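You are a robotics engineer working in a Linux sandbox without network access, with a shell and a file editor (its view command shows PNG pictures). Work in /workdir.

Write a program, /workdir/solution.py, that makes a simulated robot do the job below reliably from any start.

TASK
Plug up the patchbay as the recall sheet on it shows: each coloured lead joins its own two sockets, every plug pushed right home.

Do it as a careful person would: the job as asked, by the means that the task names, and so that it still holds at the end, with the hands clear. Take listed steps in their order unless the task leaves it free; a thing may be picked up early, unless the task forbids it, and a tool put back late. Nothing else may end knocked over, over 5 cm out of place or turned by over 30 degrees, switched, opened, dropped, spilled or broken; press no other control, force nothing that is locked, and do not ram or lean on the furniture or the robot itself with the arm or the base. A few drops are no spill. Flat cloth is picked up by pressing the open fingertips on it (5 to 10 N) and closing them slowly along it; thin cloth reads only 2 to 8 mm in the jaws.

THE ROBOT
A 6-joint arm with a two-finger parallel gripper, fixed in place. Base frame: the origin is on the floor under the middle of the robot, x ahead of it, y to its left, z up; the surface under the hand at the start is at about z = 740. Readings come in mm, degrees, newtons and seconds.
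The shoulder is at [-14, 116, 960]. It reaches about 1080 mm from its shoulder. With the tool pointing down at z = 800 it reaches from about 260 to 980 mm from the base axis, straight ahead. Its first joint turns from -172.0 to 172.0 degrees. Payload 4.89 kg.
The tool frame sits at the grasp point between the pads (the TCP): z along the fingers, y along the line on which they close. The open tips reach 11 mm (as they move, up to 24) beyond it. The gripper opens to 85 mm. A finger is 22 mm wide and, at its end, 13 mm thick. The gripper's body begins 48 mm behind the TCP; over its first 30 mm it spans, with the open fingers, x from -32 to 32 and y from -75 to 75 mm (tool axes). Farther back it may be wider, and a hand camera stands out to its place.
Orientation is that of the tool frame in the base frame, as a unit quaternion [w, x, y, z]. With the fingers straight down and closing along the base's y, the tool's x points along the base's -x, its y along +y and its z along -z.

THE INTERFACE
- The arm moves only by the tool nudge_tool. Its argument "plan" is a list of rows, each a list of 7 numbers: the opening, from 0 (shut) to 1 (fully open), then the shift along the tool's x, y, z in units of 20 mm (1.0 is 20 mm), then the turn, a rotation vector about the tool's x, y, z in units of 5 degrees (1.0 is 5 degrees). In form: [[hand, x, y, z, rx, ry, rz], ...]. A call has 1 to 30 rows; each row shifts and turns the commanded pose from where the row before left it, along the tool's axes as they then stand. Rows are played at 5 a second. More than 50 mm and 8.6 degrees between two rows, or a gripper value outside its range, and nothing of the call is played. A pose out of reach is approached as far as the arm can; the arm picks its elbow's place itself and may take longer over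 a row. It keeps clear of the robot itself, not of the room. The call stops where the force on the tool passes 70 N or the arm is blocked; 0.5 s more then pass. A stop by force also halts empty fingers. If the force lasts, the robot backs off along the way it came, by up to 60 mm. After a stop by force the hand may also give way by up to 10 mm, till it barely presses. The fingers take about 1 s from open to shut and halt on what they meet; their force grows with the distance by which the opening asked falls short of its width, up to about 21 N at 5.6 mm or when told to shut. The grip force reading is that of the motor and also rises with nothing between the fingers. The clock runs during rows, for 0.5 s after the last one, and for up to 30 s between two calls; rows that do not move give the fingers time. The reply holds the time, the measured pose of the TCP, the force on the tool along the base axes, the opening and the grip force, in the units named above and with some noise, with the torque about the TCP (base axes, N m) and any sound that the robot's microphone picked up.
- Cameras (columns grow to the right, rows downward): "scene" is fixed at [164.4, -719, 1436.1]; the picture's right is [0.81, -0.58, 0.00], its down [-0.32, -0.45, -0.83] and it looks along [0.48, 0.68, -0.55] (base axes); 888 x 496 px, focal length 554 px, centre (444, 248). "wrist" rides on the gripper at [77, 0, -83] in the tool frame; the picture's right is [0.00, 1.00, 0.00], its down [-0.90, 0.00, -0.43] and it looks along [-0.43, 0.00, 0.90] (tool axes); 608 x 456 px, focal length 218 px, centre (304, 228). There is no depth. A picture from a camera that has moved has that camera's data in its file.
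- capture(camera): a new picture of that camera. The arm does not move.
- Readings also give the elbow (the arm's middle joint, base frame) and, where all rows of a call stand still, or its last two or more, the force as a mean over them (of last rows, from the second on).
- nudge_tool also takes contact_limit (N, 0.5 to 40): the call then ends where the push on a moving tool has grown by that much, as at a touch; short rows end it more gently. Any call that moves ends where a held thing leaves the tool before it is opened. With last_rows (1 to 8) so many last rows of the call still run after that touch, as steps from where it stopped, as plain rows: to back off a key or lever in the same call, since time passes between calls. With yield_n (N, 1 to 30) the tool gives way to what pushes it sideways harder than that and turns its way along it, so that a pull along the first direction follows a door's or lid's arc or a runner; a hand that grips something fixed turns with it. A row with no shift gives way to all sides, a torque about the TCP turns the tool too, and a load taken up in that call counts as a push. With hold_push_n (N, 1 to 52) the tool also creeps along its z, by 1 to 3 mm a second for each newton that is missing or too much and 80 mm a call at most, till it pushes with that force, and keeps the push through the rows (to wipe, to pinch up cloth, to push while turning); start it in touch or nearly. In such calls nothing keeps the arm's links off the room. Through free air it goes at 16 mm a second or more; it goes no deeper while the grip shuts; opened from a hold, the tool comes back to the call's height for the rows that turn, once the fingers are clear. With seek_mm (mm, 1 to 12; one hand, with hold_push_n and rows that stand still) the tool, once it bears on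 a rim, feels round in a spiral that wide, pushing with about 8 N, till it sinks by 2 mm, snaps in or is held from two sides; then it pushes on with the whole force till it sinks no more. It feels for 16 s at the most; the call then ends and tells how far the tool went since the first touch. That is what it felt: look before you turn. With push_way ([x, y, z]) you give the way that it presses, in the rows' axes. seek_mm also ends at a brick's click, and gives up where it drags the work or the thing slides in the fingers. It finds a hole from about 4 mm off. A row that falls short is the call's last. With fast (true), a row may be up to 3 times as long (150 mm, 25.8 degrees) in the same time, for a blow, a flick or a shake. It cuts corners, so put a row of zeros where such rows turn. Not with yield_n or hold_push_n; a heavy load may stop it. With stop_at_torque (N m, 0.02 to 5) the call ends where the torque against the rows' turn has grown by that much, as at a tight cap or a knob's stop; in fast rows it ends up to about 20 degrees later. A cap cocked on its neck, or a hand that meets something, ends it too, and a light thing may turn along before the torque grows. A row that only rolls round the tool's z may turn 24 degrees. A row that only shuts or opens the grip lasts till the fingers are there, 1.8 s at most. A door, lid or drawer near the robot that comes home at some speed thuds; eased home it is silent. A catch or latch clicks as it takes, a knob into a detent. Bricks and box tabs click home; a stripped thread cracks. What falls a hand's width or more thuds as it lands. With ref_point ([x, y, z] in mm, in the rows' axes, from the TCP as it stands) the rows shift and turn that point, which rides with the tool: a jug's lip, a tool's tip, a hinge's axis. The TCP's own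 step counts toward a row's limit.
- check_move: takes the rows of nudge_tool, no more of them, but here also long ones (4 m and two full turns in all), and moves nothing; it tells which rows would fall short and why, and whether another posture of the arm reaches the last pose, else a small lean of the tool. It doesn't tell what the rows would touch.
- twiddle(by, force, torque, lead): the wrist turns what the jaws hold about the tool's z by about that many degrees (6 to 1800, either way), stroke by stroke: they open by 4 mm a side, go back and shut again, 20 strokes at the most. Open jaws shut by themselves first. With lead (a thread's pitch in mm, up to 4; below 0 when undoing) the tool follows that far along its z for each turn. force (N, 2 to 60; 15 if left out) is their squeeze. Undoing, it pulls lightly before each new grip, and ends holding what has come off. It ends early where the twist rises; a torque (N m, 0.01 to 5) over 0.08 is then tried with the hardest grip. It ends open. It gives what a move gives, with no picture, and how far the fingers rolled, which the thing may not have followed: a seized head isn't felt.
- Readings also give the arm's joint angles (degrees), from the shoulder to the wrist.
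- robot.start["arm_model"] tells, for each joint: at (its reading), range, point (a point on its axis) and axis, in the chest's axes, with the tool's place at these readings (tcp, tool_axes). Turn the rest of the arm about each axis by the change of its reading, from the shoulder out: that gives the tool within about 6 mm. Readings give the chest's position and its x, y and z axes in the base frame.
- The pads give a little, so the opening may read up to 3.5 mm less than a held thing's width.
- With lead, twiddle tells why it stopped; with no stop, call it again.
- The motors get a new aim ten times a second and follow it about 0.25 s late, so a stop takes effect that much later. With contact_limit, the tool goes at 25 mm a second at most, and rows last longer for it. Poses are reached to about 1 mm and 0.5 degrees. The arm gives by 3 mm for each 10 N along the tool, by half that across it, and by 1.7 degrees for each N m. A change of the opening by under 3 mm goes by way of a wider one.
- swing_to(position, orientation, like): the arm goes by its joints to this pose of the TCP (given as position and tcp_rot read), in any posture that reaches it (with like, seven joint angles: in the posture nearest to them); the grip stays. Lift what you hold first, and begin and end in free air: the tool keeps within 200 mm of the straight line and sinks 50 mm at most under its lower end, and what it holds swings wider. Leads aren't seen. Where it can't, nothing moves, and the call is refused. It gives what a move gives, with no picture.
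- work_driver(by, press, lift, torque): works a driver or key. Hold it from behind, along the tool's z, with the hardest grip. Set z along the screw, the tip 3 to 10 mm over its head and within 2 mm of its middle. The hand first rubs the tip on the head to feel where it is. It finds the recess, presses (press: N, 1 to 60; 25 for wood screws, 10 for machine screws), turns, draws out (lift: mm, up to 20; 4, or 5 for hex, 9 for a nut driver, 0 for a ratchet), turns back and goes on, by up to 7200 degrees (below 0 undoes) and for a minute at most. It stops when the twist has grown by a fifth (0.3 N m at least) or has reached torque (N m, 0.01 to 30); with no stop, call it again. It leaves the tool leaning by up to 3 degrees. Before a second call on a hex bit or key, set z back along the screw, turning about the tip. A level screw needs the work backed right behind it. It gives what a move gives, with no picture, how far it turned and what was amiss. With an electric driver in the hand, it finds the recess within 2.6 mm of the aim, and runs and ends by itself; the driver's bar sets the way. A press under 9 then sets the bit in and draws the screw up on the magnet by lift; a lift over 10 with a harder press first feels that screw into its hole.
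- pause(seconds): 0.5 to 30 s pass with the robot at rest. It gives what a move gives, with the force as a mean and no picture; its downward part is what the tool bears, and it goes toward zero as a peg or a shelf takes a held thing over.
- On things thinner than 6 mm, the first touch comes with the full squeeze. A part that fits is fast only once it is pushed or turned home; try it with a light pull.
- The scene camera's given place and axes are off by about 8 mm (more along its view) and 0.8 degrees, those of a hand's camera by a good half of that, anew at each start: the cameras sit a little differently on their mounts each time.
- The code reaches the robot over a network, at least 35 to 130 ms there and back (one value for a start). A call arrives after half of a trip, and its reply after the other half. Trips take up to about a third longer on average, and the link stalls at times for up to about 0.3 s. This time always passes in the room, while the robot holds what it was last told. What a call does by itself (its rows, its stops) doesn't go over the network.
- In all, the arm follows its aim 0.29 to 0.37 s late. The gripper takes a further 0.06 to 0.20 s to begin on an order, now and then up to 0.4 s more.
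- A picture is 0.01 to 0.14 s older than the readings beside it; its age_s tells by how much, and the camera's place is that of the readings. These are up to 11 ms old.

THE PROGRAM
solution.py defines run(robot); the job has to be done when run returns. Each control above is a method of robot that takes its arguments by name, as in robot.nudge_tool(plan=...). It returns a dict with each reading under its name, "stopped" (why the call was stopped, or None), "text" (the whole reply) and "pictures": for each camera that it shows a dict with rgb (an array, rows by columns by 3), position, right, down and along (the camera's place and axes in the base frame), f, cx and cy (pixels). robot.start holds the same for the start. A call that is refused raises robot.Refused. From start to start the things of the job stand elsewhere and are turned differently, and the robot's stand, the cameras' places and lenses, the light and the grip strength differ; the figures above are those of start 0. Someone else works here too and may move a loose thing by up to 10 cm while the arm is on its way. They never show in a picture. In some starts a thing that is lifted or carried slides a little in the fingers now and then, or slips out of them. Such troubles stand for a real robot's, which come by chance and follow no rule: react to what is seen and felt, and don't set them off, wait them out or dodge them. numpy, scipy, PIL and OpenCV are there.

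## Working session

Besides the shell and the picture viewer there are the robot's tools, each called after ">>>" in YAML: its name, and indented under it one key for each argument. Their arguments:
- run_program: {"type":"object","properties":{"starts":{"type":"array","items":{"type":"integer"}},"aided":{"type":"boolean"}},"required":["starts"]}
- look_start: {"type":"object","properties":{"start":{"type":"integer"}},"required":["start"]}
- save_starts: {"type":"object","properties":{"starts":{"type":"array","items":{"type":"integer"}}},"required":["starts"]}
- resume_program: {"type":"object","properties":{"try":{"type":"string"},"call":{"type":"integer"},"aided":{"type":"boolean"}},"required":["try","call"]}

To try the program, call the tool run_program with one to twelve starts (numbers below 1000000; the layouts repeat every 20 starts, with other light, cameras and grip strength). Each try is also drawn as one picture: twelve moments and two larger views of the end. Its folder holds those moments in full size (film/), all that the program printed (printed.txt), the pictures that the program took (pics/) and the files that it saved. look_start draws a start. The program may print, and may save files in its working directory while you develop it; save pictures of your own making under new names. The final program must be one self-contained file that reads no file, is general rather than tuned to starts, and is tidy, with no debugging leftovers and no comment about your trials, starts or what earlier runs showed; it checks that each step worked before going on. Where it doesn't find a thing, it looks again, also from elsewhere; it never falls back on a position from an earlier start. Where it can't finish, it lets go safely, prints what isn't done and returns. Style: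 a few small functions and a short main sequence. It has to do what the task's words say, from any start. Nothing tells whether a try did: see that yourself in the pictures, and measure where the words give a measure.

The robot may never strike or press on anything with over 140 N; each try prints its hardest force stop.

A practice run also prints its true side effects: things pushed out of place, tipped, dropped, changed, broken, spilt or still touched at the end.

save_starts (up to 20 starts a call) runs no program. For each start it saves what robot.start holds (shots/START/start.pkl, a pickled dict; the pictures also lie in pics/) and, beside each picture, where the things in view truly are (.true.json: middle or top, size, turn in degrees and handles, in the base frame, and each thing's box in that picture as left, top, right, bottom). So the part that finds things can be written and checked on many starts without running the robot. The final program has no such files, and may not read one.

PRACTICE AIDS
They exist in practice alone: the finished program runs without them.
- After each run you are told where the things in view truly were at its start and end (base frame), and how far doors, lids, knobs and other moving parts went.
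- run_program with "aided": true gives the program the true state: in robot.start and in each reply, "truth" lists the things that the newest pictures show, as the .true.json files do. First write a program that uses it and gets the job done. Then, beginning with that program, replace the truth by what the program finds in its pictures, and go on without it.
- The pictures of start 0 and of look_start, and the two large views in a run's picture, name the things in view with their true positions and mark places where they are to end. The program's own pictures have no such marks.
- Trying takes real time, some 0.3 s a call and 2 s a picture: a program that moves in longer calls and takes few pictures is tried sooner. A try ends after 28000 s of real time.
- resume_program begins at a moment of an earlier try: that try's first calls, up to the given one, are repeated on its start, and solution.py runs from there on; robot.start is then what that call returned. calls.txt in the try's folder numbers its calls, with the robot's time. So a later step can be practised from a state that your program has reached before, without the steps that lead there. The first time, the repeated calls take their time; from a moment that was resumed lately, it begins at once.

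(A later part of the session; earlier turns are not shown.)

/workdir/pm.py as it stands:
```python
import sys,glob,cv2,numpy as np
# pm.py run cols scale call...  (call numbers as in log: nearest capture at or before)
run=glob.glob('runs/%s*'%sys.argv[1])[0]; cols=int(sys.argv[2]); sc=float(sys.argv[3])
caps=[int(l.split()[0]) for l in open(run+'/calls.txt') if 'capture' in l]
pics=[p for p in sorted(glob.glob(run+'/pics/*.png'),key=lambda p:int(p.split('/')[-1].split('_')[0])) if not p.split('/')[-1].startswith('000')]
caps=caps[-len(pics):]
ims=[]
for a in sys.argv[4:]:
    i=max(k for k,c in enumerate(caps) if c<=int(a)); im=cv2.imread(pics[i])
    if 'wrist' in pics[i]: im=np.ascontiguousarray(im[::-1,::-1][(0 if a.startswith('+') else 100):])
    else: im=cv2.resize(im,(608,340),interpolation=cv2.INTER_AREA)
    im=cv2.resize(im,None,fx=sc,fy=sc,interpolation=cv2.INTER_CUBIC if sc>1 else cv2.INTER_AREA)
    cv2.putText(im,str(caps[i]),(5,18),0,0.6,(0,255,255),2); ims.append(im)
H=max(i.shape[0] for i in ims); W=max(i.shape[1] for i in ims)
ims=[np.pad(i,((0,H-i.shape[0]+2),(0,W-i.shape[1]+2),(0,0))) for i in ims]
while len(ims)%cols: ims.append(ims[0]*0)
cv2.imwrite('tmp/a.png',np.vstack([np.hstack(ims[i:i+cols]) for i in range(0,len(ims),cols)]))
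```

```bash
cd /workdir && sed -n 560,806p solution.py
```

```text
# The bother from which a plug counts as blocked, and the gap from which it counts as not home.
BLOCKED, PROUD = 300, 1.8


class Job:
    """What is known of the rack and the leads, and the steps that plug them."""

    def __init__(self, robot):
        self.arm, self.mount, self.next_grip = Arm(robot), np.zeros(6), GRIP
        self.plugged, self.proud, self.places, self.missed = {}, {}, {}, []
        self.tries = [[] for _ in SOCKETS]

    def look(self):
        return Paint(View(self.arm.picture(), self.mount), self.balance)

    def look_down(self, x, y):
        """Look at the table round a place in the rack's frame."""
        self.arm.move(self.rack.at([np.clip(x + 35, -310, -55), y, 225]), tool_rot(self.rack.yaw, 5), step=45, still=1)
        return self.look()

    def look_at_panel(self, y):
        self.arm.move(self.rack.at([-40, y, 215]), tool_rot(self.rack.yaw, 10), step=45, still=1)
        return self.look()

    def seated(self, colour, socket, out=0.0):
        return Plug(colour, [*self.rack.at(SOCKETS[socket] - [COLLAR + out, 0, 0]), self.rack.yaw, 0])

    def holding(self, grip, place, heading=0.0):
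        """The hand's pose with the held plug level at a place in the rack's frame."""
        return hand_pose(grip, Plug(None, [*self.rack.at(place), self.rack.yaw + heading, 0]))

    def find_rack(self):
        """Find the rack from afar, then measure it and the camera's mount from close by."""
        arm, enough = self.arm, 0.4 * (len(SOCKETS) - len(self.plugged))
        for y in (0, -150, 150):
            arm.move(np.array([450, y, 1020.0]), tool_rot(0, 45), step=45, still=1)
            far = arm.picture()
            rack, _, nuts = calibrate([far], spot_rack(View(far, self.mount), 740)[0], self.mount)
            if nuts < enough:
                continue
            pictures = []
            for *place, yaw, tilt in [(-110, 0, 200, 0, 62), (-90, -60, 170, 35, 45), (-90, 60, 170, -35, 45),
                                      (-60, 0, 160, 0, 25)]:
                arm.move(rack.at(place), tool_rot(rack.yaw + yaw, tilt), step=45, still=2)
                pictures.append(arm.picture())
            rack, mount, nuts = calibrate(pictures, rack, self.mount)
            if nuts >= enough:
                view, table = View(pictures[-1], mount), rack.at(patch_of(range(-140, -20, 4), range(-150, 150, 4)))
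                self.rack, self.mount, self.balance = rack, mount, grey_gains(view.sample(view.rgb, table[None]))
                return True
        return False

    def find_patch(self):
        """Read the recall sheet."""
        for place in ([-120, 0, 415], [-160, 40, 430], [-100, -40, 390]):
            self.arm.move(self.rack.at(place), tool_rot(self.rack.yaw, 65), step=45, still=1)
            self.patch = read_sheet(View(self.arm.picture(), self.mount), self.rack)
            if self.patch:
                return True
        return False

    def find_leads(self):
        """Note roughly where each lead's plugs lie."""
        paints = [self.look_down(-150, y) for y in (-200, 200)]
        for colour, (lower, _) in self.patch.items():
            plugs = [plug for paint in paints for plug in self.loose_plugs(paint, colour)]
            plugs = [plug for plug in plugs if plug.score > max(p.score for p in plugs) - 0.2]
            places = [self.rack.local(p.middle)[:2] for p in plugs] or [(-130, SOCKETS[lower, 1])]
            self.places[colour] = np.median(places, axis=0)

    def as_expected(self, paint):
        """Whether the rack stands where it did and its plugs are still in; takes note of what has changed."""
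        nuts, y = set(find_nuts(paint.view, self.rack, 4)), self.rack.local(paint.view.eye)[1]
        if not nuts and sum(s not in self.plugged and abs(at[1] - y) < 150 for s, at in enumerate(SOCKETS)) > 3:
            return not self.find_rack()
        came_out = [s for s, colour in self.plugged.items() if s in nuts and not shows(paint, self.seated(colour, s))]
        for socket in came_out:
            self.places[self.plugged.pop(socket)] = np.array([-120, SOCKETS[socket, 1]])
        return not came_out

    def loose_plugs(self, paint, colour):
        """The plugs of this colour in the picture that are in no socket."""
        taken = [paint.view.pixel(self.seated(c, s).middle) for s, c in self.plugged.items() if c == colour]
        found = []
        for height in (RADIUS, 45):
            for plug in find_plugs(paint, colour, self.rack.table + height):
                pixel, (x, y, _) = paint.view.pixel(plug.middle), self.rack.local(plug.middle)
                likely = plug.score > 0.55 if x < -12 else plug.score > 0.65 and abs(y) > 270
                if likely and all(np.linalg.norm(pixel - t) > 9 for t in taken):
                    found.append(plug)
                    taken.append(pixel)
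        return sorted(found, key=lambda plug: -plug.score)

    def has_room(self, pos, rot):
        """Whether the hand can take this pose, clear of the rack and of the plugs in it."""
        x, y, z = self.rack.local(pos + HAND @ rot.T).T
        plugs = np.array([any(abs(at - SOCKETS[s, 1]) < 45 for s in self.plugged) for at in y])
        front = np.where(plugs & (z > 45), -44, -3)
        return can_reach(pos, rot) and not np.any((x > front) & (abs(y) < 258) & (z < 160))

    def grasp_for(self, plug):
        """The hand's pose and opening to take a plug, if need be askew, upright or even backward; or None."""
        for yaw, rise in ((plug.yaw, plug.rise), (plug.yaw, -TILT), (plug.yaw + 180, -plug.rise)):
            for off in (0, 7, -7, 14, -14, 21, -21):
                pos, rot = hand_pose(self.next_grip, Plug(None, [*plug.middle, yaw + off, np.clip(rise, -20, 12)]))
                if self.has_room(pos, rot):
                    return pos, rot, NARROW + 0.45 * abs(off)
        return None

    def bother(self, paint, plug):
        """How awkward it would be to take this plug; from BLOCKED on, its lead is better drawn clear first."""
        place = self.rack.local(plug.middle)
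        if not (grasp := self.grasp_for(plug)):
            return np.inf
        pads = plug.middle + patch_of(range(-8, 17, 4), (-25, -20, -15, 15, 20, 25)) @ plug.axes().T
        clutter = 1 - paint.view.sample(paint.bare(), pads[None]).mean()
        buried = plug.colour not in self.plugged.values() and covered(place, self.patch, self.plugged, 25) > 0
        blocks = buried + self.failures(plug.middle, 15) + misfit(grasp[1], plug)
        astray = np.linalg.norm(place[:2] - self.places[plug.colour])
        return BLOCKED * blocks + 200 * clutter + 80 * (1 - plug.score) + 0.1 * astray

    def search(self, colour):
        """Look for the lead's loose plugs, first where it was last known."""
        x, y = self.places[colour]
        for x, y in [(x, y), (x - 110, 0.7 * y), (-200, np.copysign(300, y)), (-200, 0), (-200, np.copysign(300, -y))]:
            paint = self.look_down(x, np.clip(y, -430, 400))
            plugs = self.loose_plugs(paint, colour)[:2]
            plugs = [p for p in plugs if p.score > min(0.7, plugs[0].score - 0.15) and self.failures(p.middle, 15) < 2]
            if plugs:
                break
        return paint, plugs

    def failures(self, place, within):
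        """How many of the latest grasps near this place came to nothing."""
        return sum(np.linalg.norm(place - at, axis=-1) < within for at in self.missed[-5:])

    def clear_spot(self, paint, colour, socket, side, later=frozenset()):
        """The cost and place of the best spot on that side of the socket for a plug to lie while `later` is plugged."""
        bare, y0 = paint.bare(but=colour), SOCKETS[socket, 1]
        next_up = [self.places[c] for c, ends in self.patch.items() if set(ends) & later and c != colour]
        free_ends = [self.places[c] for c, ends in self.patch.items() if sum(s in self.plugged for s in ends) == 1
                     and c != colour]

        def cost(x, y):
            around = self.rack.at([x, y, 3] + patch_of(range(-50, 51, 3), side * np.arange(-40, 66, 3)))
            clutter = 1 - paint.view.sample(bare, around[None]).mean()
            buried = sum(bool(covered((x + 45, y), self.patch, {*self.plugged, *later}, m)) for m in (35, 60))
            across = sum(min(y, y0) - 50 < at[1] < max(y, y0) + 50 for at in next_up)
            crowded = sum(max(1 - abs(at[0] - x) / 80, 0) for at in free_ends if abs(at[1] - y) < 150)
            remote = 0.1 * abs(x + 220) + 0.5 * max(abs(y) - 310, 0)
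            cramped = not can_reach(*self.holding(GRIP, [x - 25, y, RADIUS], 80 * side))
            return 150 * clutter + 50 * (buried + crowded + cramped) + 40 * across + remote

        return min((cost(x, y), (x, y)) for x in range(-300, -179, 20) for y in y0 + side * np.array([150, 170, 190]))

    def choose(self, paint, plugs, zone, steps):
        """The handiest plug and its bother; for a lead's first plug also the spot to lay its other one on.

        A lead lies down tidily only toward the side that it is already bent to."""
        colour, socket, _ = steps[0]
        later = {socket, *(s for _, s, _ in takewhile(lambda step: step[0] != colour, steps[1:]))}
        spots = {way: self.clear_spot(zone, colour, socket, way, later) for way in (1, -1)} if zone else {0: (0, None)}
        options = [(np.inf, np.inf, None, None)]
        for plug in plugs:
            bent, bother = sum((p.middle - plug.middle) @ plug.side for p in plugs), self.bother(paint, plug)
            for way, (cost, spot) in spots.items():
                options.append((bother + cost + 70 * (bent * way < 0), bother, plug, spot))
        return min(options, key=lambda option: option[0])[1:]

    def hover(self, pos, rot, opening):
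        """Come down over a grasp from above."""
        self.arm.opening = opening
        self.arm.follow([(np.r_[pos[:2], self.rack.table + CARRY + 25], rot), (pos + 70 * UP, rot)], step=35, still=1)

    def touch_down(self, pos, rot, opening):
        """Lower the hand to a grasp; False if it meets something on the way."""
        self.arm.opening = opening
        self.arm.move(pos + 22 * UP, rot, step=20)
        self.arm.move(pos - 2.5 * UP, rot, step=2, contact_limit=4)
        return self.arm.pos[2] < max(pos[2], self.rack.table + RADIUS - GRIP.middle[2]) + 2.5

    def measure(self, far, plug):
        """Measure a plug from close by, or from elsewhere if it is hidden there; ends over it. None if it is gone."""
        self.hover(*self.grasp_for(plug))
        near = self.look()
        found = locate(far, plug, near, self.loose_plugs(near, plug.colour), self.rack.table)
        if not found:
            near = self.look_down(*self.rack.local(plug.middle + 100 * plug.axis)[:2])
            found = locate(far, plug, near, self.loose_plugs(near, plug.colour), self.rack.table)
        if not (grasp := found and self.grasp_for(found)):
            return None
        if np.linalg.norm(self.arm.pos - grasp[0]) > 110 or self.arm.rot[:, 1] @ grasp[1][:, 1] < 0.7:
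            self.let_go()
            self.hover(*grasp)
        return found

    def make_room(self, plug):
        """Come down ahead of a plug, slide back along it and spread the fingers, to push its neighbours aside."""
        arm, (pos, rot, _) = self.arm, self.grasp_for(plug)
        ahead = pos + 60 * plug.axis * [1, 1, 0]
        if not self.has_room(ahead, rot):
            return False
        arm.move(pos + 25 * UP)
        if not self.touch_down(ahead, rot, OPEN):
            return False
        arm.move(arm.pos + 0.7 * UP)
        arm.move(np.r_[pos[:2], arm.pos[2]], step=4, contact_limit=5)
        arm.grip(2 * OPEN)
        return True

    def pick(self, plug):
        """Shut the fingers on a plug's barrel and lift it; gives where it sits in the hand, or None."""
        arm = self.arm
        arm.move(arm.pos + 0.7 * UP)
        arm.grip(0)
        level = arm.rot @ tool_rot(0, TILT).T
        grip = Plug(plug.colour, plug.moved(level.T, -level.T @ arm.pos).pose * [1, 0, 1, 0, 1])
        back = arm.pos - 35 * plug.axis * [1, 1, 0] + 9 * UP
        if self.holds_plug() and self.has_room(back, arm.rot):  # its tip may lie under another lead
            arm.follow([(arm.pos + 6 * UP, arm.rot), (back, arm.rot)], step=5, contact_limit=5)
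        return grip if self.holds_plug() and self.lift() else None

    def holds_plug(self):
        return 12.5 < self.arm.width < 15.5

    def let_go(self):
        """Open the fingers and take the hand up out of the leads."""
        arm = self.arm
        arm.relax()
        arm.grip(max(arm.opening, OPEN))
        back = arm.pos - 35 * arm.rot[:, 2]
        arm.follow([(back, arm.rot), (np.r_[back[:2], max(back[2], self.rack.table + 195)], arm.rot)], step=25)

    def lift(self):
        """Lift the held plug, gently among other leads; if its lead is caught, lay it down again."""
        arm, start = self.arm, self.arm.pos
        among = covered(self.rack.local(start) + [30, 0, 0], self.patch, self.plugged, 40)
        pace = {"step": 5, "contact_limit": 8} if among else {"step": 22}
        if arm.move(np.r_[start[:2], self.rack.table + CARRY + 20], **pace):
            return True
        if arm.width > 1.5:
            arm.move(start + 5 * UP, step=5, contact_limit=12)
        arm.grip(OPEN)
        return False

    def lay_partner(self, grip, socket, spot):
        """Lift the whole lead, and lower it so that its free plug comes to lie at the spot."""
```

```bash
cd /workdir && cp tmp/a.png tmp/ends041.png; awk '$4=="capture"{printf "%s(%s) ", $1,$2}' runs/041_start367/calls.txt; ls runs/041_start367/
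```

```text
2(2.2) 4(7.1) 6(9.3) 8(12.3) 10(14.6) 12(17.9) 14(20.6) 16(23.5) 18(34.2) 20(35.8) 22(39.7) 32(65.6) 44(87.2) 46(93.1) 54(109.5) 61(117.8) 69(129.4) 73(135.1) 75(137.2) 77(140.7) 87(164.2) 97(183.2) 101(189.3) 103(191.0) 105(192.8) 107(195.9) 109(200.3) 117(216.8) 126(232.9) 128(235.8) 130(239.3) 139(254.9) 149(270.4) 151(273.0) 160(289.4) 162(291.1) 164(293.0) 166(295.6) 168(298.6) 170(302.0) 172(305.8) 174(309.7) 176(313.9) 184(333.0) 190(340.5) 192(342.2) 194(344.0) 196(346.2) 198(348.9) 207(369.3) 213(376.8) 215(378.6) 217(380.4) 219(382.9) 221(386.3) 223(389.0) 225(391.7) 235(414.6) 237(416.4) 239(418.1) 250(439.1) 254(445.1) 256(446.8) 258(448.8) 260(451.6) 262(455.3) 264(457.9) 266(460.5) 273(472.5) 275(474.4) 277(476.2) 279(478.9) 281(482.1) 283(484.8) 285(487.2) 295(506.4) 297(508.2) 299(509.9) 301(513.0) 303(517.5) 305(520.3) 309(527.0) 311(528.7) 313(530.5) 315(533.2) 317(536.4) 319(539.1) 321(541.7) 329(555.0) 331(556.8) 333(558.7) 335(561.5) 337(564.6) 339(567.2) 341(569.6) 351(589.1) 353(590.9) 355(592.6) 357(595.5) 359(599.2) 361(601.9) 363(604.6) 370(616.7) 372(618.5) 374(620.5) 376(623.3) 378(626.7) 380(629.4) 382(631.6) 392(651.3) 394(653.1) 396(655.0) 404(672.2) 408(678.0) 410(679.8) 412(681.5) 414(684.9) 416(688.3) 418(690.8) 420(693.4) 427(705.7) 429(707.6) 431(709.4) 433(712.1) 435(714.8) 437(717.2) 439(719.6) 449(737.7) 451(739.4) 453(741.1) 455(743.8) 457(746.7) 459(749.3) 461(752.1) 469(764.7) 471(766.4) 473(768.1) 475(770.5) 477(773.3) 479(775.7) 481(778.1) 492(802.6) 494(804.5) 496(806.3) 498(808.9) 500(813.3) 504(818.9) 506(820.7) 508(823.4) 510(826.8) 512(830.0) 514(832.5) 516(834.8) 525(851.3) 527(853.9) 529(855.7) 531(858.6) 533(861.9) 535(864.5) 537(866.9) 547(890.4) 549(892.1) 551(893.9) 553(897.0) 555(900.0) 557(903.3) 559(907.5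) 561(910.1) 563(912.7) 573(929.3) 575(931.0) 577(932.8) 579(936.3) 581(938.3) 583(941.6) 594(968.3) 602(984.9) 604(990.0) 612(1006.8) 621(1024.1) 623(1025.7) 625(1028.8) 635(1053.0) 645(1071.8) 647(1074.3) 649(1077.4) 659(1100.8) 668(1118.6) 670(1123.0) 678(1139.1) 690(1159.6) 692(1164.5) 700(1181.0) 708(1196.7) 710(1199.6) 712(1202.3) 723(1230.3) 732(1247.8) 734(1249.5) 736(1252.5) 746(1281.0) 755(1299.0) 757(1303.5) 765(1324.0) 776(1343.2) 778(1348.2) 786(1369.3) 794(1385.2) 796(1387.0) 798(1390.8) 808(1415.4) 815(1429.2) 819(1435.1) 821(1441.2) 829(1458.8) 838(1474.8) 840(1479.5) 842(1484.3) 844(1489.3) 846(1493.9) 848(1498.8) 850(1504.3) 852(1509.8) 854(1514.6) calls.txt
film
film.png
pics
printed.txt
solution.py
```

View /workdir/tmp/a.png

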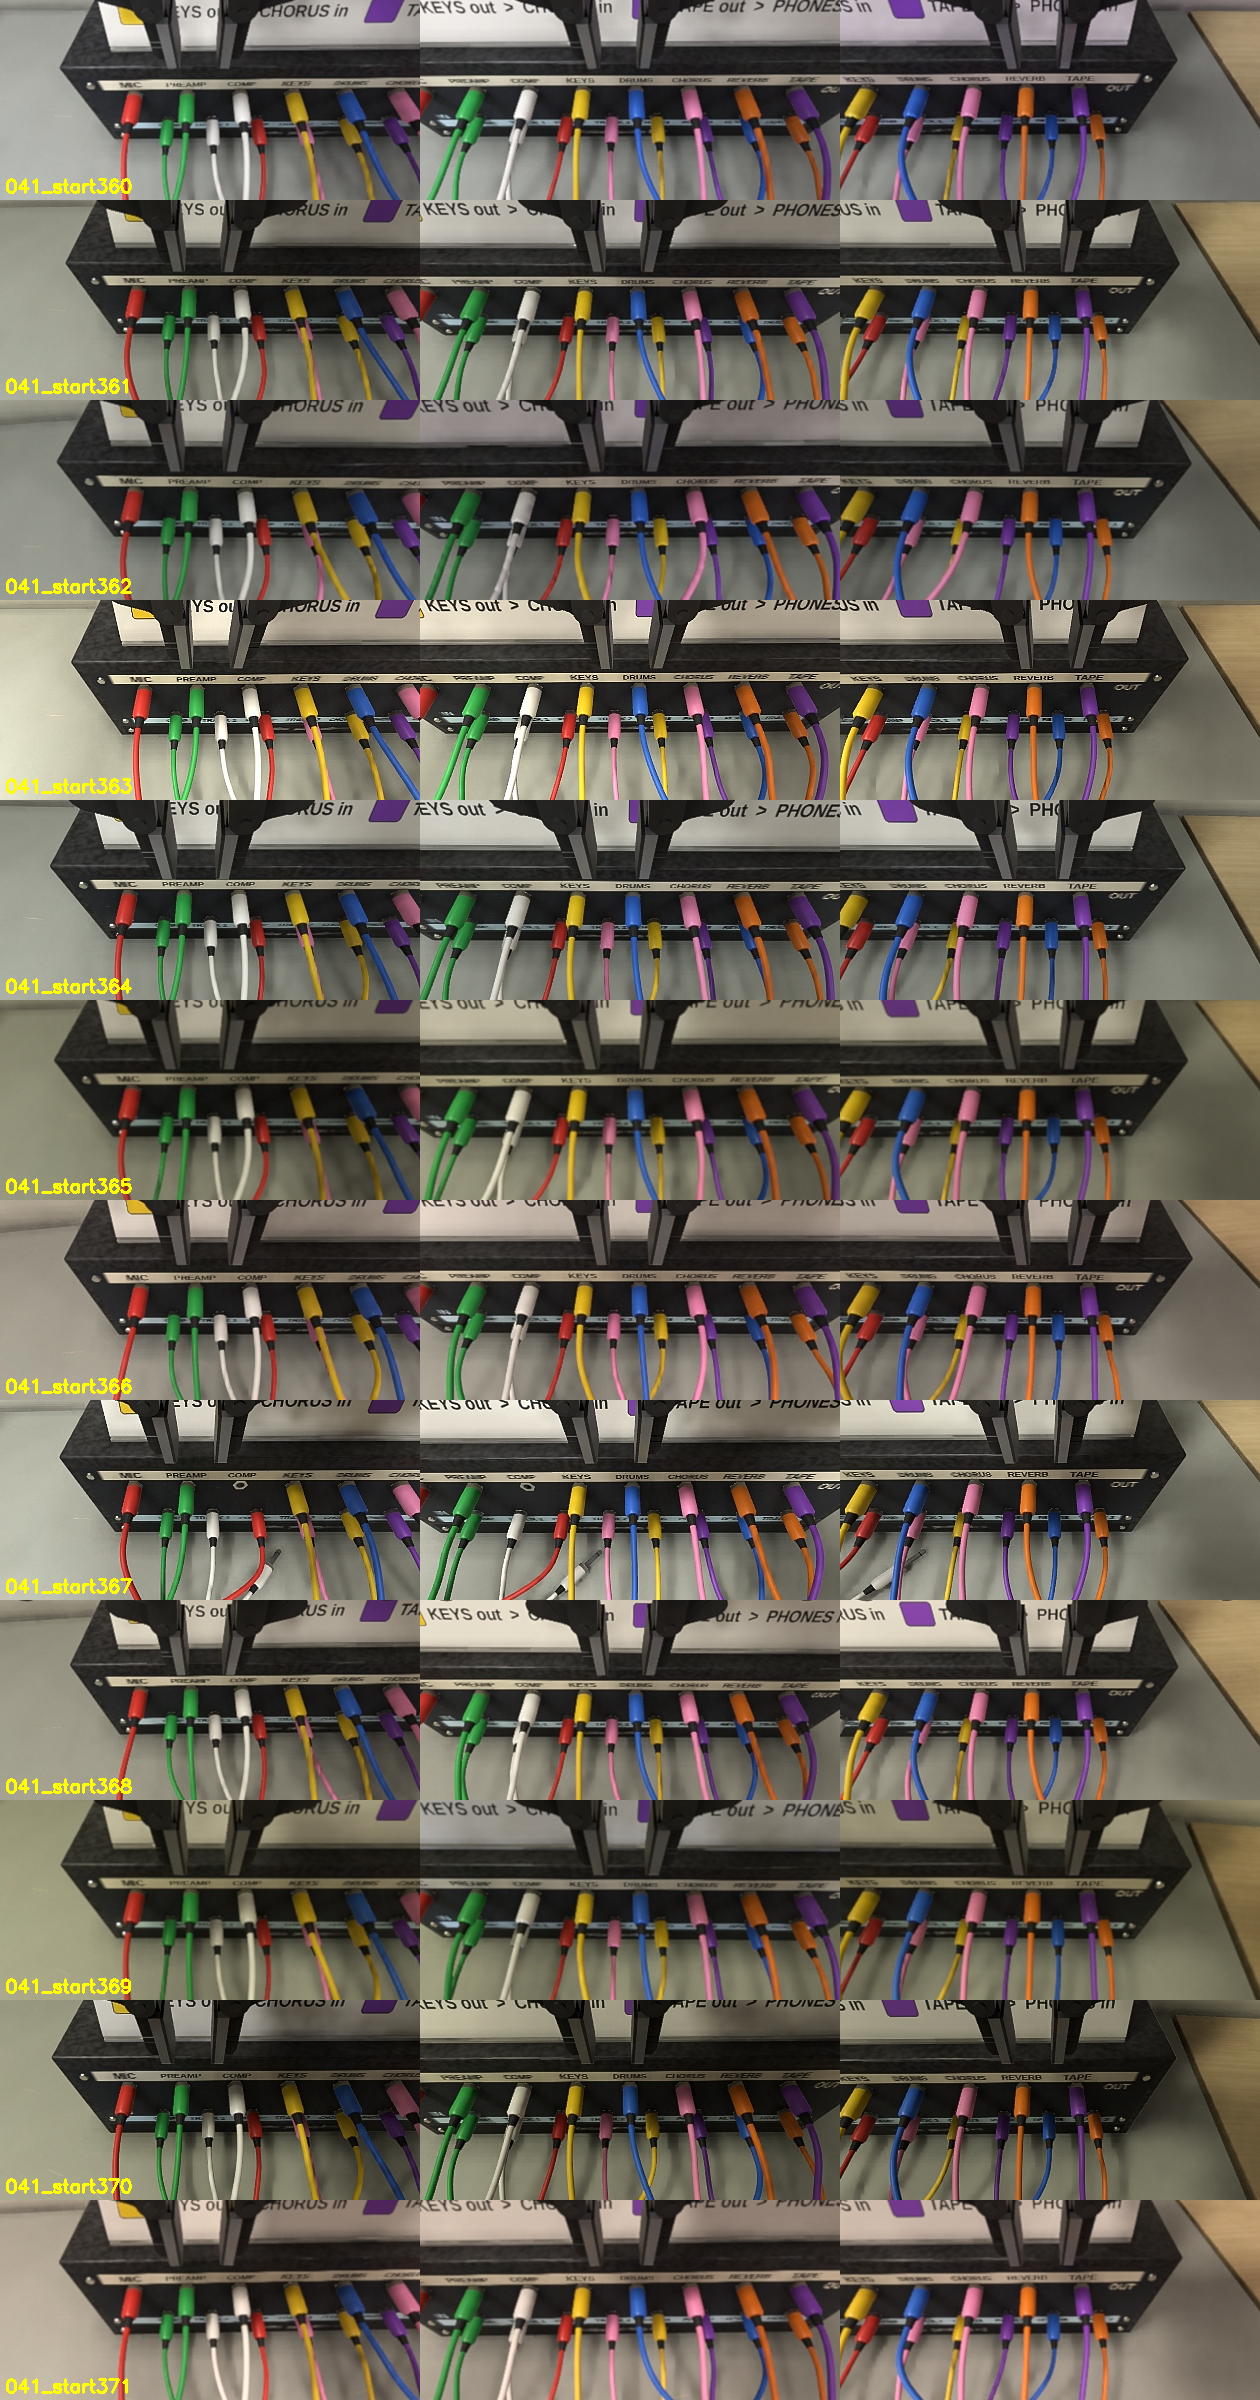

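```bash
cd /workdir && python3 pm.py 041_start367 3 0.8 44 46 54 61 69 73 75 77 87 97 101 107 109 117 126
```

```text
(no output)
```

View /workdir/tmp/a.png

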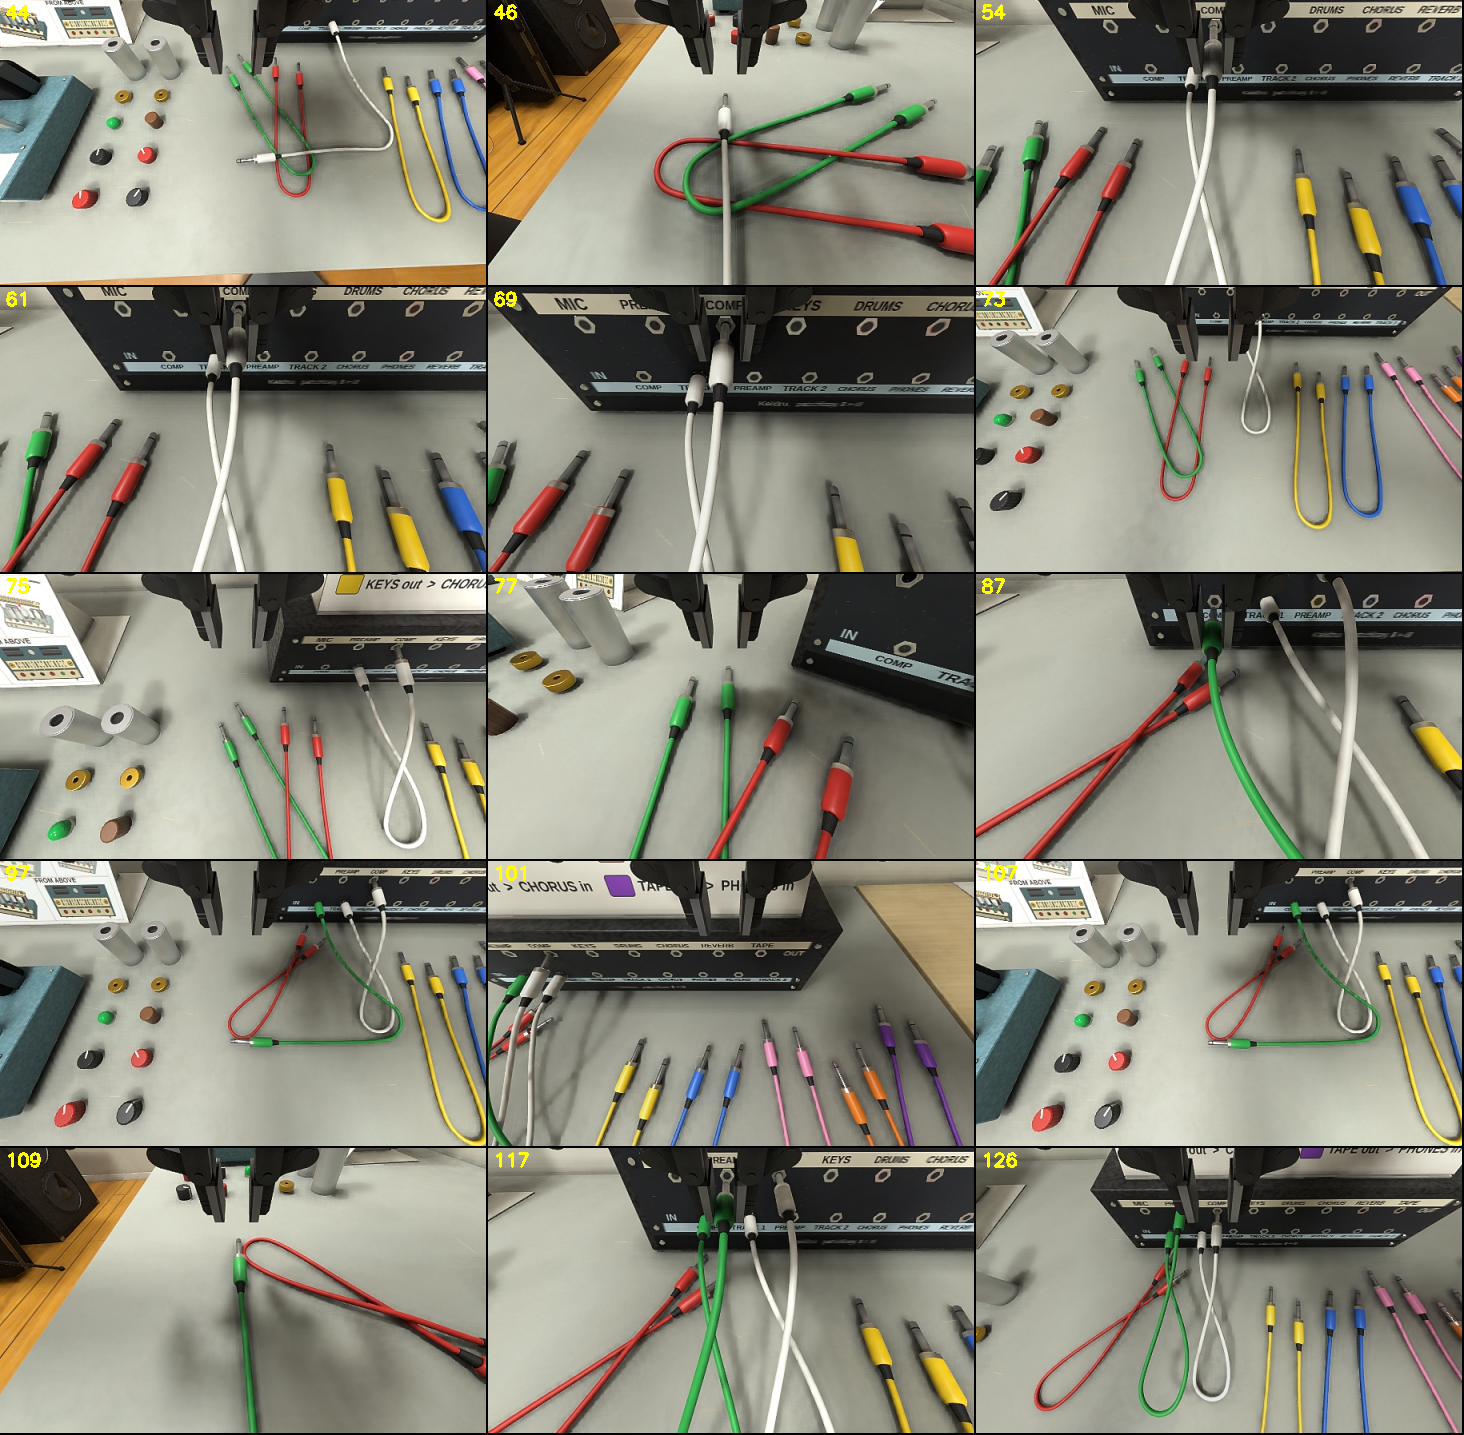

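```bash
cd /workdir && python3 pm.py 041_start367 3 0.8 128 130 139 149 151 160 162 168 170 172 174 176 184 196 198 207 219 221; cp tmp/a.png tmp/b.png; python3 pm.py 041_start367 3 0.8 223 225 237 250 260 262 264 266 279 281 283 285 303 305 321 341 363 382; sed -n 50,72p runs/041_start367/calls.txt
```

```text
50 100.9 s nudge_tool
51 103.4 s nudge_tool
52 105.5 s nudge_tool
53 109.4 s nudge_tool
54 109.5 s capture
55 111.6 s nudge_tool
56 112.7 s nudge_tool
57 113.8 s nudge_tool
58 114.9 s nudge_tool
59 116.3 s nudge_tool
60 117.7 s nudge_tool
61 117.8 s capture
62 119.9 s nudge_tool
63 121.0 s nudge_tool
64 122.1 s nudge_tool
65 123.2 s nudge_tool
66 126.1 s nudge_tool
67 128.0 s nudge_tool
68 129.3 s nudge_tool
69 129.4 s capture
70 131.3 s nudge_tool
71 132.8 s nudge_tool
72 135.1 s nudge_tool
```

View /workdir/tmp/b.png

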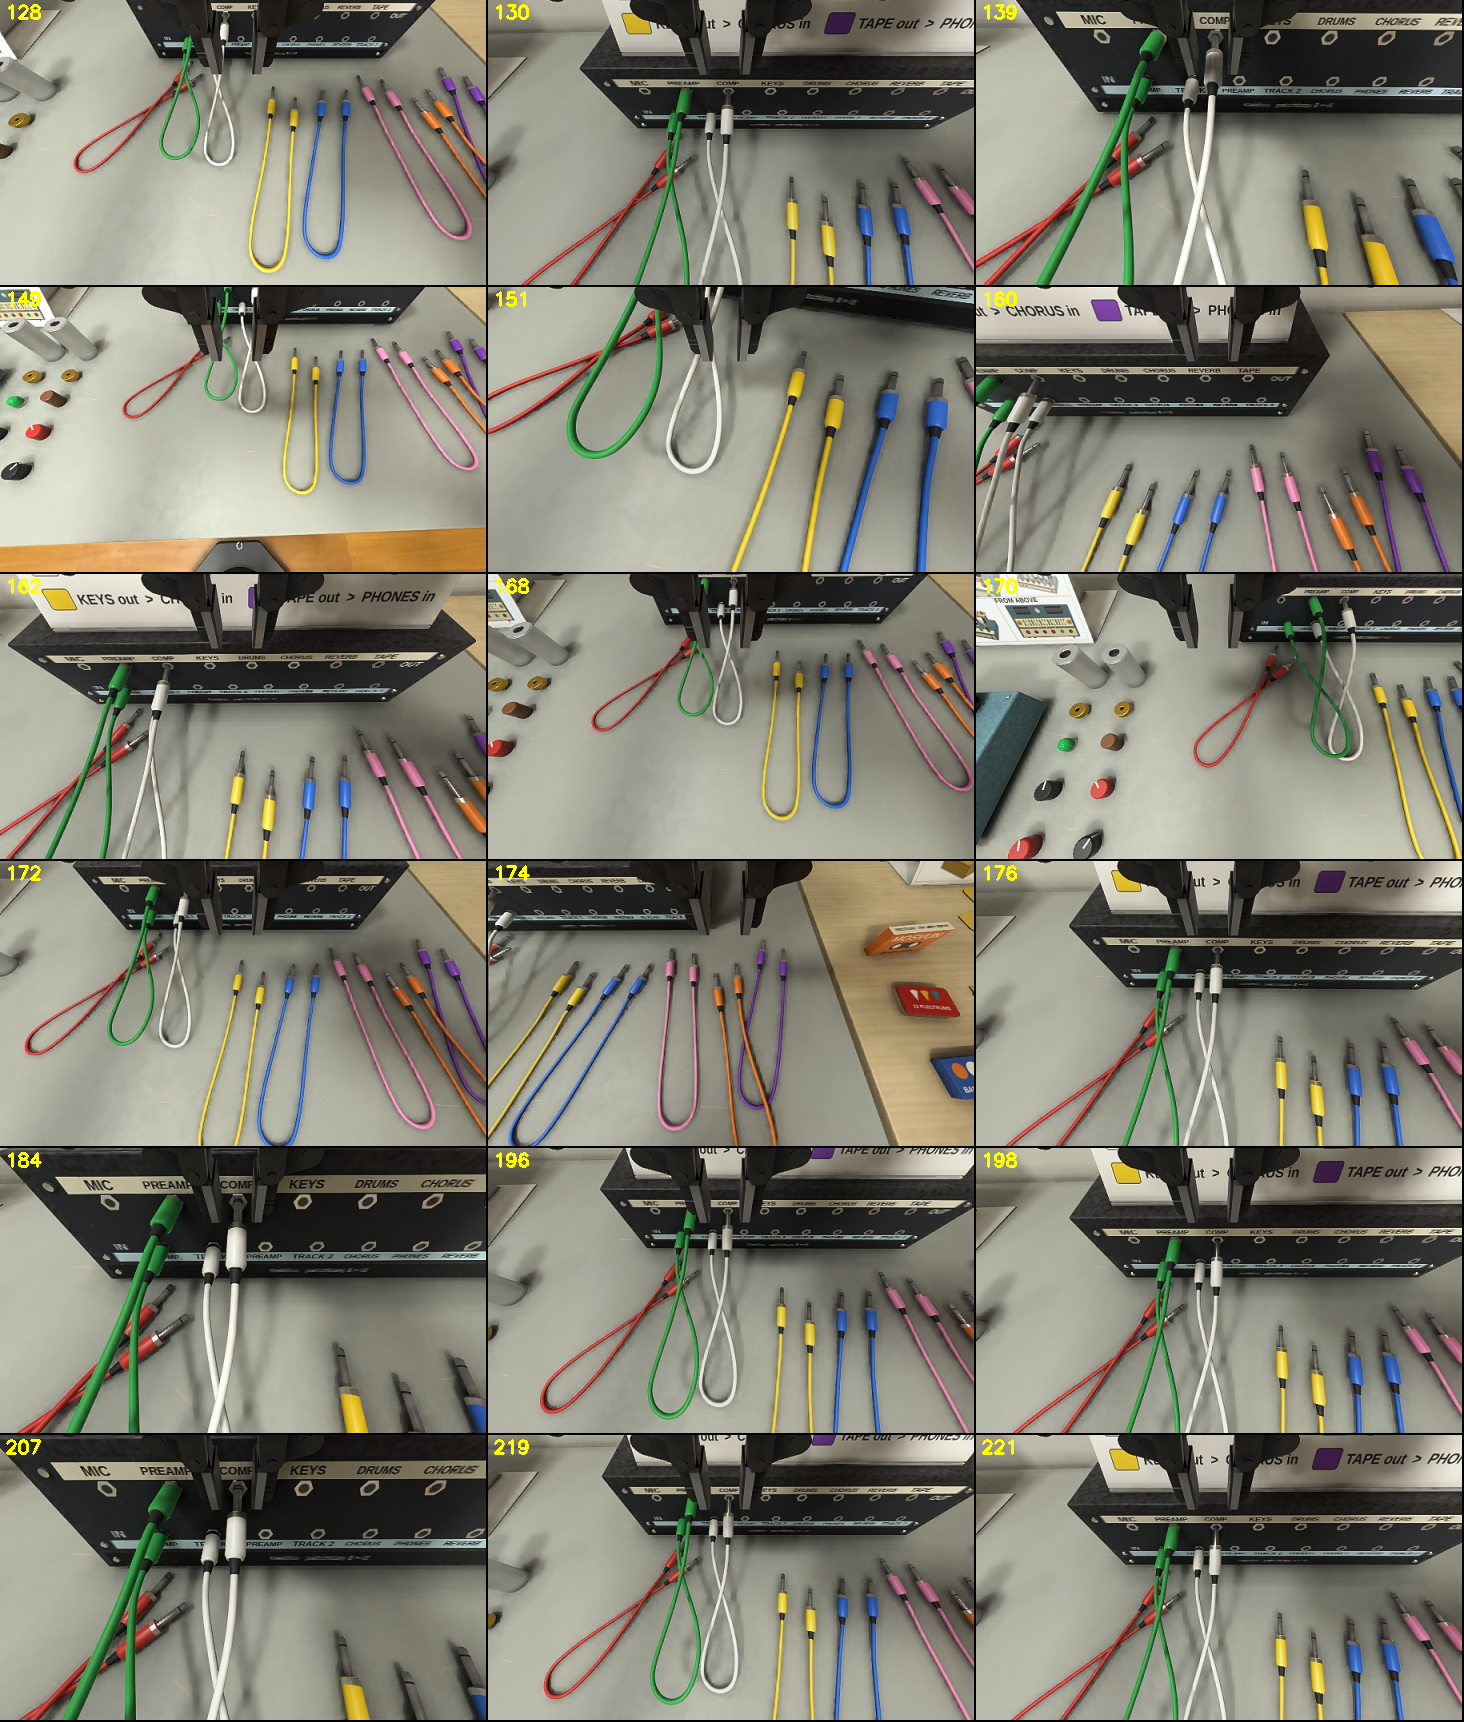

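View /workdir/tmp/a.png

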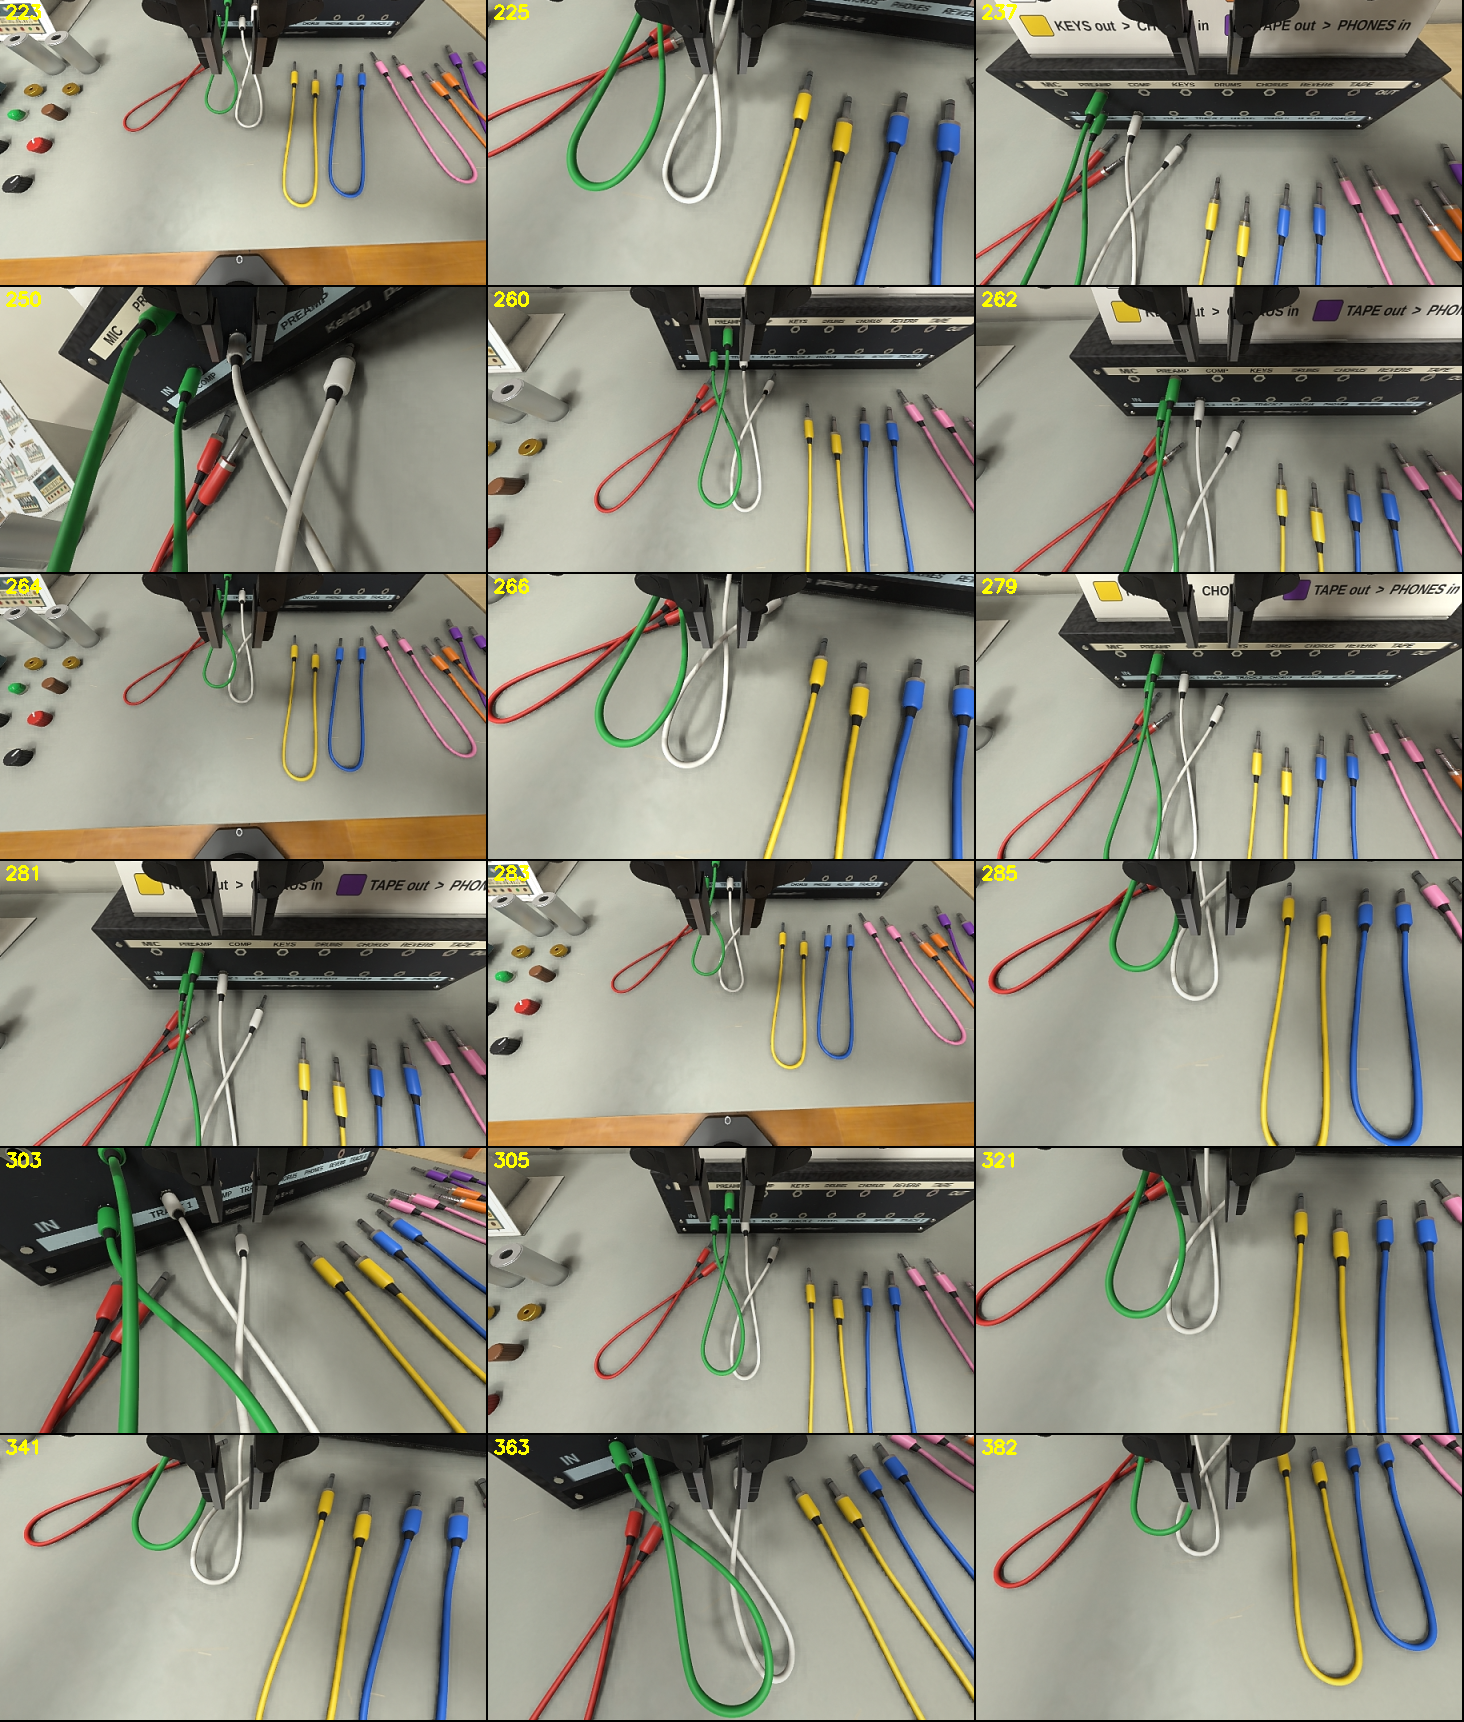

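```bash
cd /workdir && cp solution.py tmp/final_041.py && cp -r src src_old9 && cat build.sh && cat src/dev.py && sh build.sh && python3 pm.py 041_start367 3 1.0 +54 +61 +69 +139 +184 +207; ls tmp | head -80
```

```text
cd /workdir; cat src/a_geo.py src/b_see.py src/c_arm.py src/d_plan.py src/e_job.py src/dev.py $1 > solution.py; python3 -m py_compile solution.py && python3 -m pyflakes solution.py 2>/dev/null | head


import pickle, time, sys
np.set_printoptions(precision=1, suppress=True, linewidth=200)
T0 = time.time()
LOG = open("log.txt", "w")
DEV = {"truth": None, "n": 0, "calls": 0, "t": 0}
def log(*a):
    print("[%d %.0f %.0f]" % (DEV["calls"], DEV["t"], time.time()-T0), *[("%.2f" % x if isinstance(x, float) else x) for x in a], file=LOG, flush=True)
def truth(plug):
    best = None
    for t in DEV["truth"] or []:
        if t["name"] == plug.colour + " jack plug":
            d = plug.middle + 12 * plug.axis - t["centre"]
            if np.linalg.norm(d) < 20:
                best = "T err %s yaw %.1f tilt %s" % (plug.axes().T @ d, (plug.yaw - t.get("yaw", 0)) % 180 - 90, t.get("tilt"))
    return best
class Spy:
    def __init__(s, robot):
        s.r = robot; s.start = robot.start; s.Refused = robot.Refused
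    def __getattr__(s, name):
        f = getattr(s.r, name)
        def g(**k):
            r = f(**k); DEV["calls"] += 1; DEV["text"] = r.get("text", ""); DEV["t"] = r.get("t", DEV["t"])
            if name == "capture":
                DEV["truth"] = r.get("truth")
            if r.get("heard") and r.get("heard") != "snap":
                log("   HEARD", r.get("heard"))
            if r.get("stopped") and "as much as was asked" not in r["stopped"]:
                log("   STOP", r["stopped"][:75])
            return r
        return g
def scene(job):
    job.arm.robot.capture(camera="scene")
a.png
b.png
b_see_old.py
cmpdet.py
det_new.pkl
det_old.pkl
e1.py
e2.py
e3.py
e4.py
ends041.png
extra.py
final.py
final_041.py
geo.py
hand.py
lint.py
load.py
m0.png
m1.png
m2.png
m3.png
m4.png
main.py
o1.txt
o2.txt
places.pkl
rp.py
sub.py
t1.py
t10.py
t11.py
t12.py
t13.py
t14.py
t2.py
t20.py
t21.py
t22.py
t23.py
t24.py
t25.py
t26.py
t27.py
t28.py
t29.py
t3.py
t4.py
t5.py
t6.py
t7.py
t8.py
t9.py
t_cable.py
t_det.py
t_pink.py
t_plan.py
tri.py
x1.py
x2.py
x3.py
x4.py
x5.py
```

>>> run_program:
  starts: [367]
  aided: false

```text
start 367: the program ran to its end; ended at 948 s after 470 calls; force stops 0; side effects: none; picture: runs/042_start367/film.png
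truly, at the start (base frame, mm): green patch lead middle [566.0, 95.0, 746.0]; green jack plug middle [671.0, 171.0, 747.0], turned -67.0 degrees; green jack plug middle [708.0, 142.0, 747.0], turned -62.0 degrees; red patch lead middle [545.0, 70.0, 744.0]; red jack plug middle [693.0, 78.0, 747.0], turned -96.0 degrees; red jack plug middle [673.0, 30.0, 747.0], turned -97.0 degrees; white patch lead middle [505.0, -68.0, 743.0]; white jack plug middle [638.0, -55.0, 747.0], turned -94.0 degrees; white jack plug middle [650.0, -100.0, 747.0], turned -94.0 degrees; yellow patch lead middle [507.0, -134.0, 743.0]; yellow jack plug middle [654.0, -149.0, 747.0], turned -104.0 degrees; yellow jack plug middle [628.0, -188.0, 747.0], turned -104.0 degrees; blue patch lead middle [514.0, -219.0, 743.0]; blue jack plug middle [644.0, -243.0, 747.0], turned -111.0 degrees; blue jack plug middle [644.0, -290.0, 747.0], turned -111.0 degrees; pink patch lead middle [532.0, -372.0, 743.0]
truly, at the end (base frame, mm): green patch lead middle [630.0, -3.0, 810.0]; green jack plug middle [763.0, -16.0, 852.0], turned -92.0 degrees; green jack plug middle [764.0, 10.0, 802.0], turned -91.0 degrees; red patch lead middle [635.0, -21.0, 789.0]; red jack plug middle [765.0, 36.0, 852.0], turned -92.0 degrees; red jack plug middle [761.0, -94.0, 802.0], turned -92.0 degrees; white patch lead middle [628.0, -56.0, 811.0]; white jack plug middle [762.0, -68.0, 852.0], turned -92.0 degrees; white jack plug middle [763.0, -42.0, 802.0], turned -91.0 degrees; yellow patch lead middle [630.0, -151.0, 789.0]; yellow jack plug middle [760.0, -120.0, 852.0], turned -92.0 degrees; yellow jack plug middle [758.0, -198.0, 802.0], turned -92.0 degrees; blue patch lead middle [639.0, -215.0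, 808.0]; blue jack plug middle [759.0, -172.0, 852.0], turned -92.0 degrees; blue jack plug middle [755.0, -302.0, 802.0], turned -92.0 degrees; pink patch lead middle [631.0, -193.0, 788.0]
plugged 16 tries {1: ['made room', 'home'], 6: ['not in', 'home'], 10: ['pulled', 'home'], 14: ['made room', 'home'], 15: ['missed', 'home']}
Every lead is plugged as the sheet shows.
```

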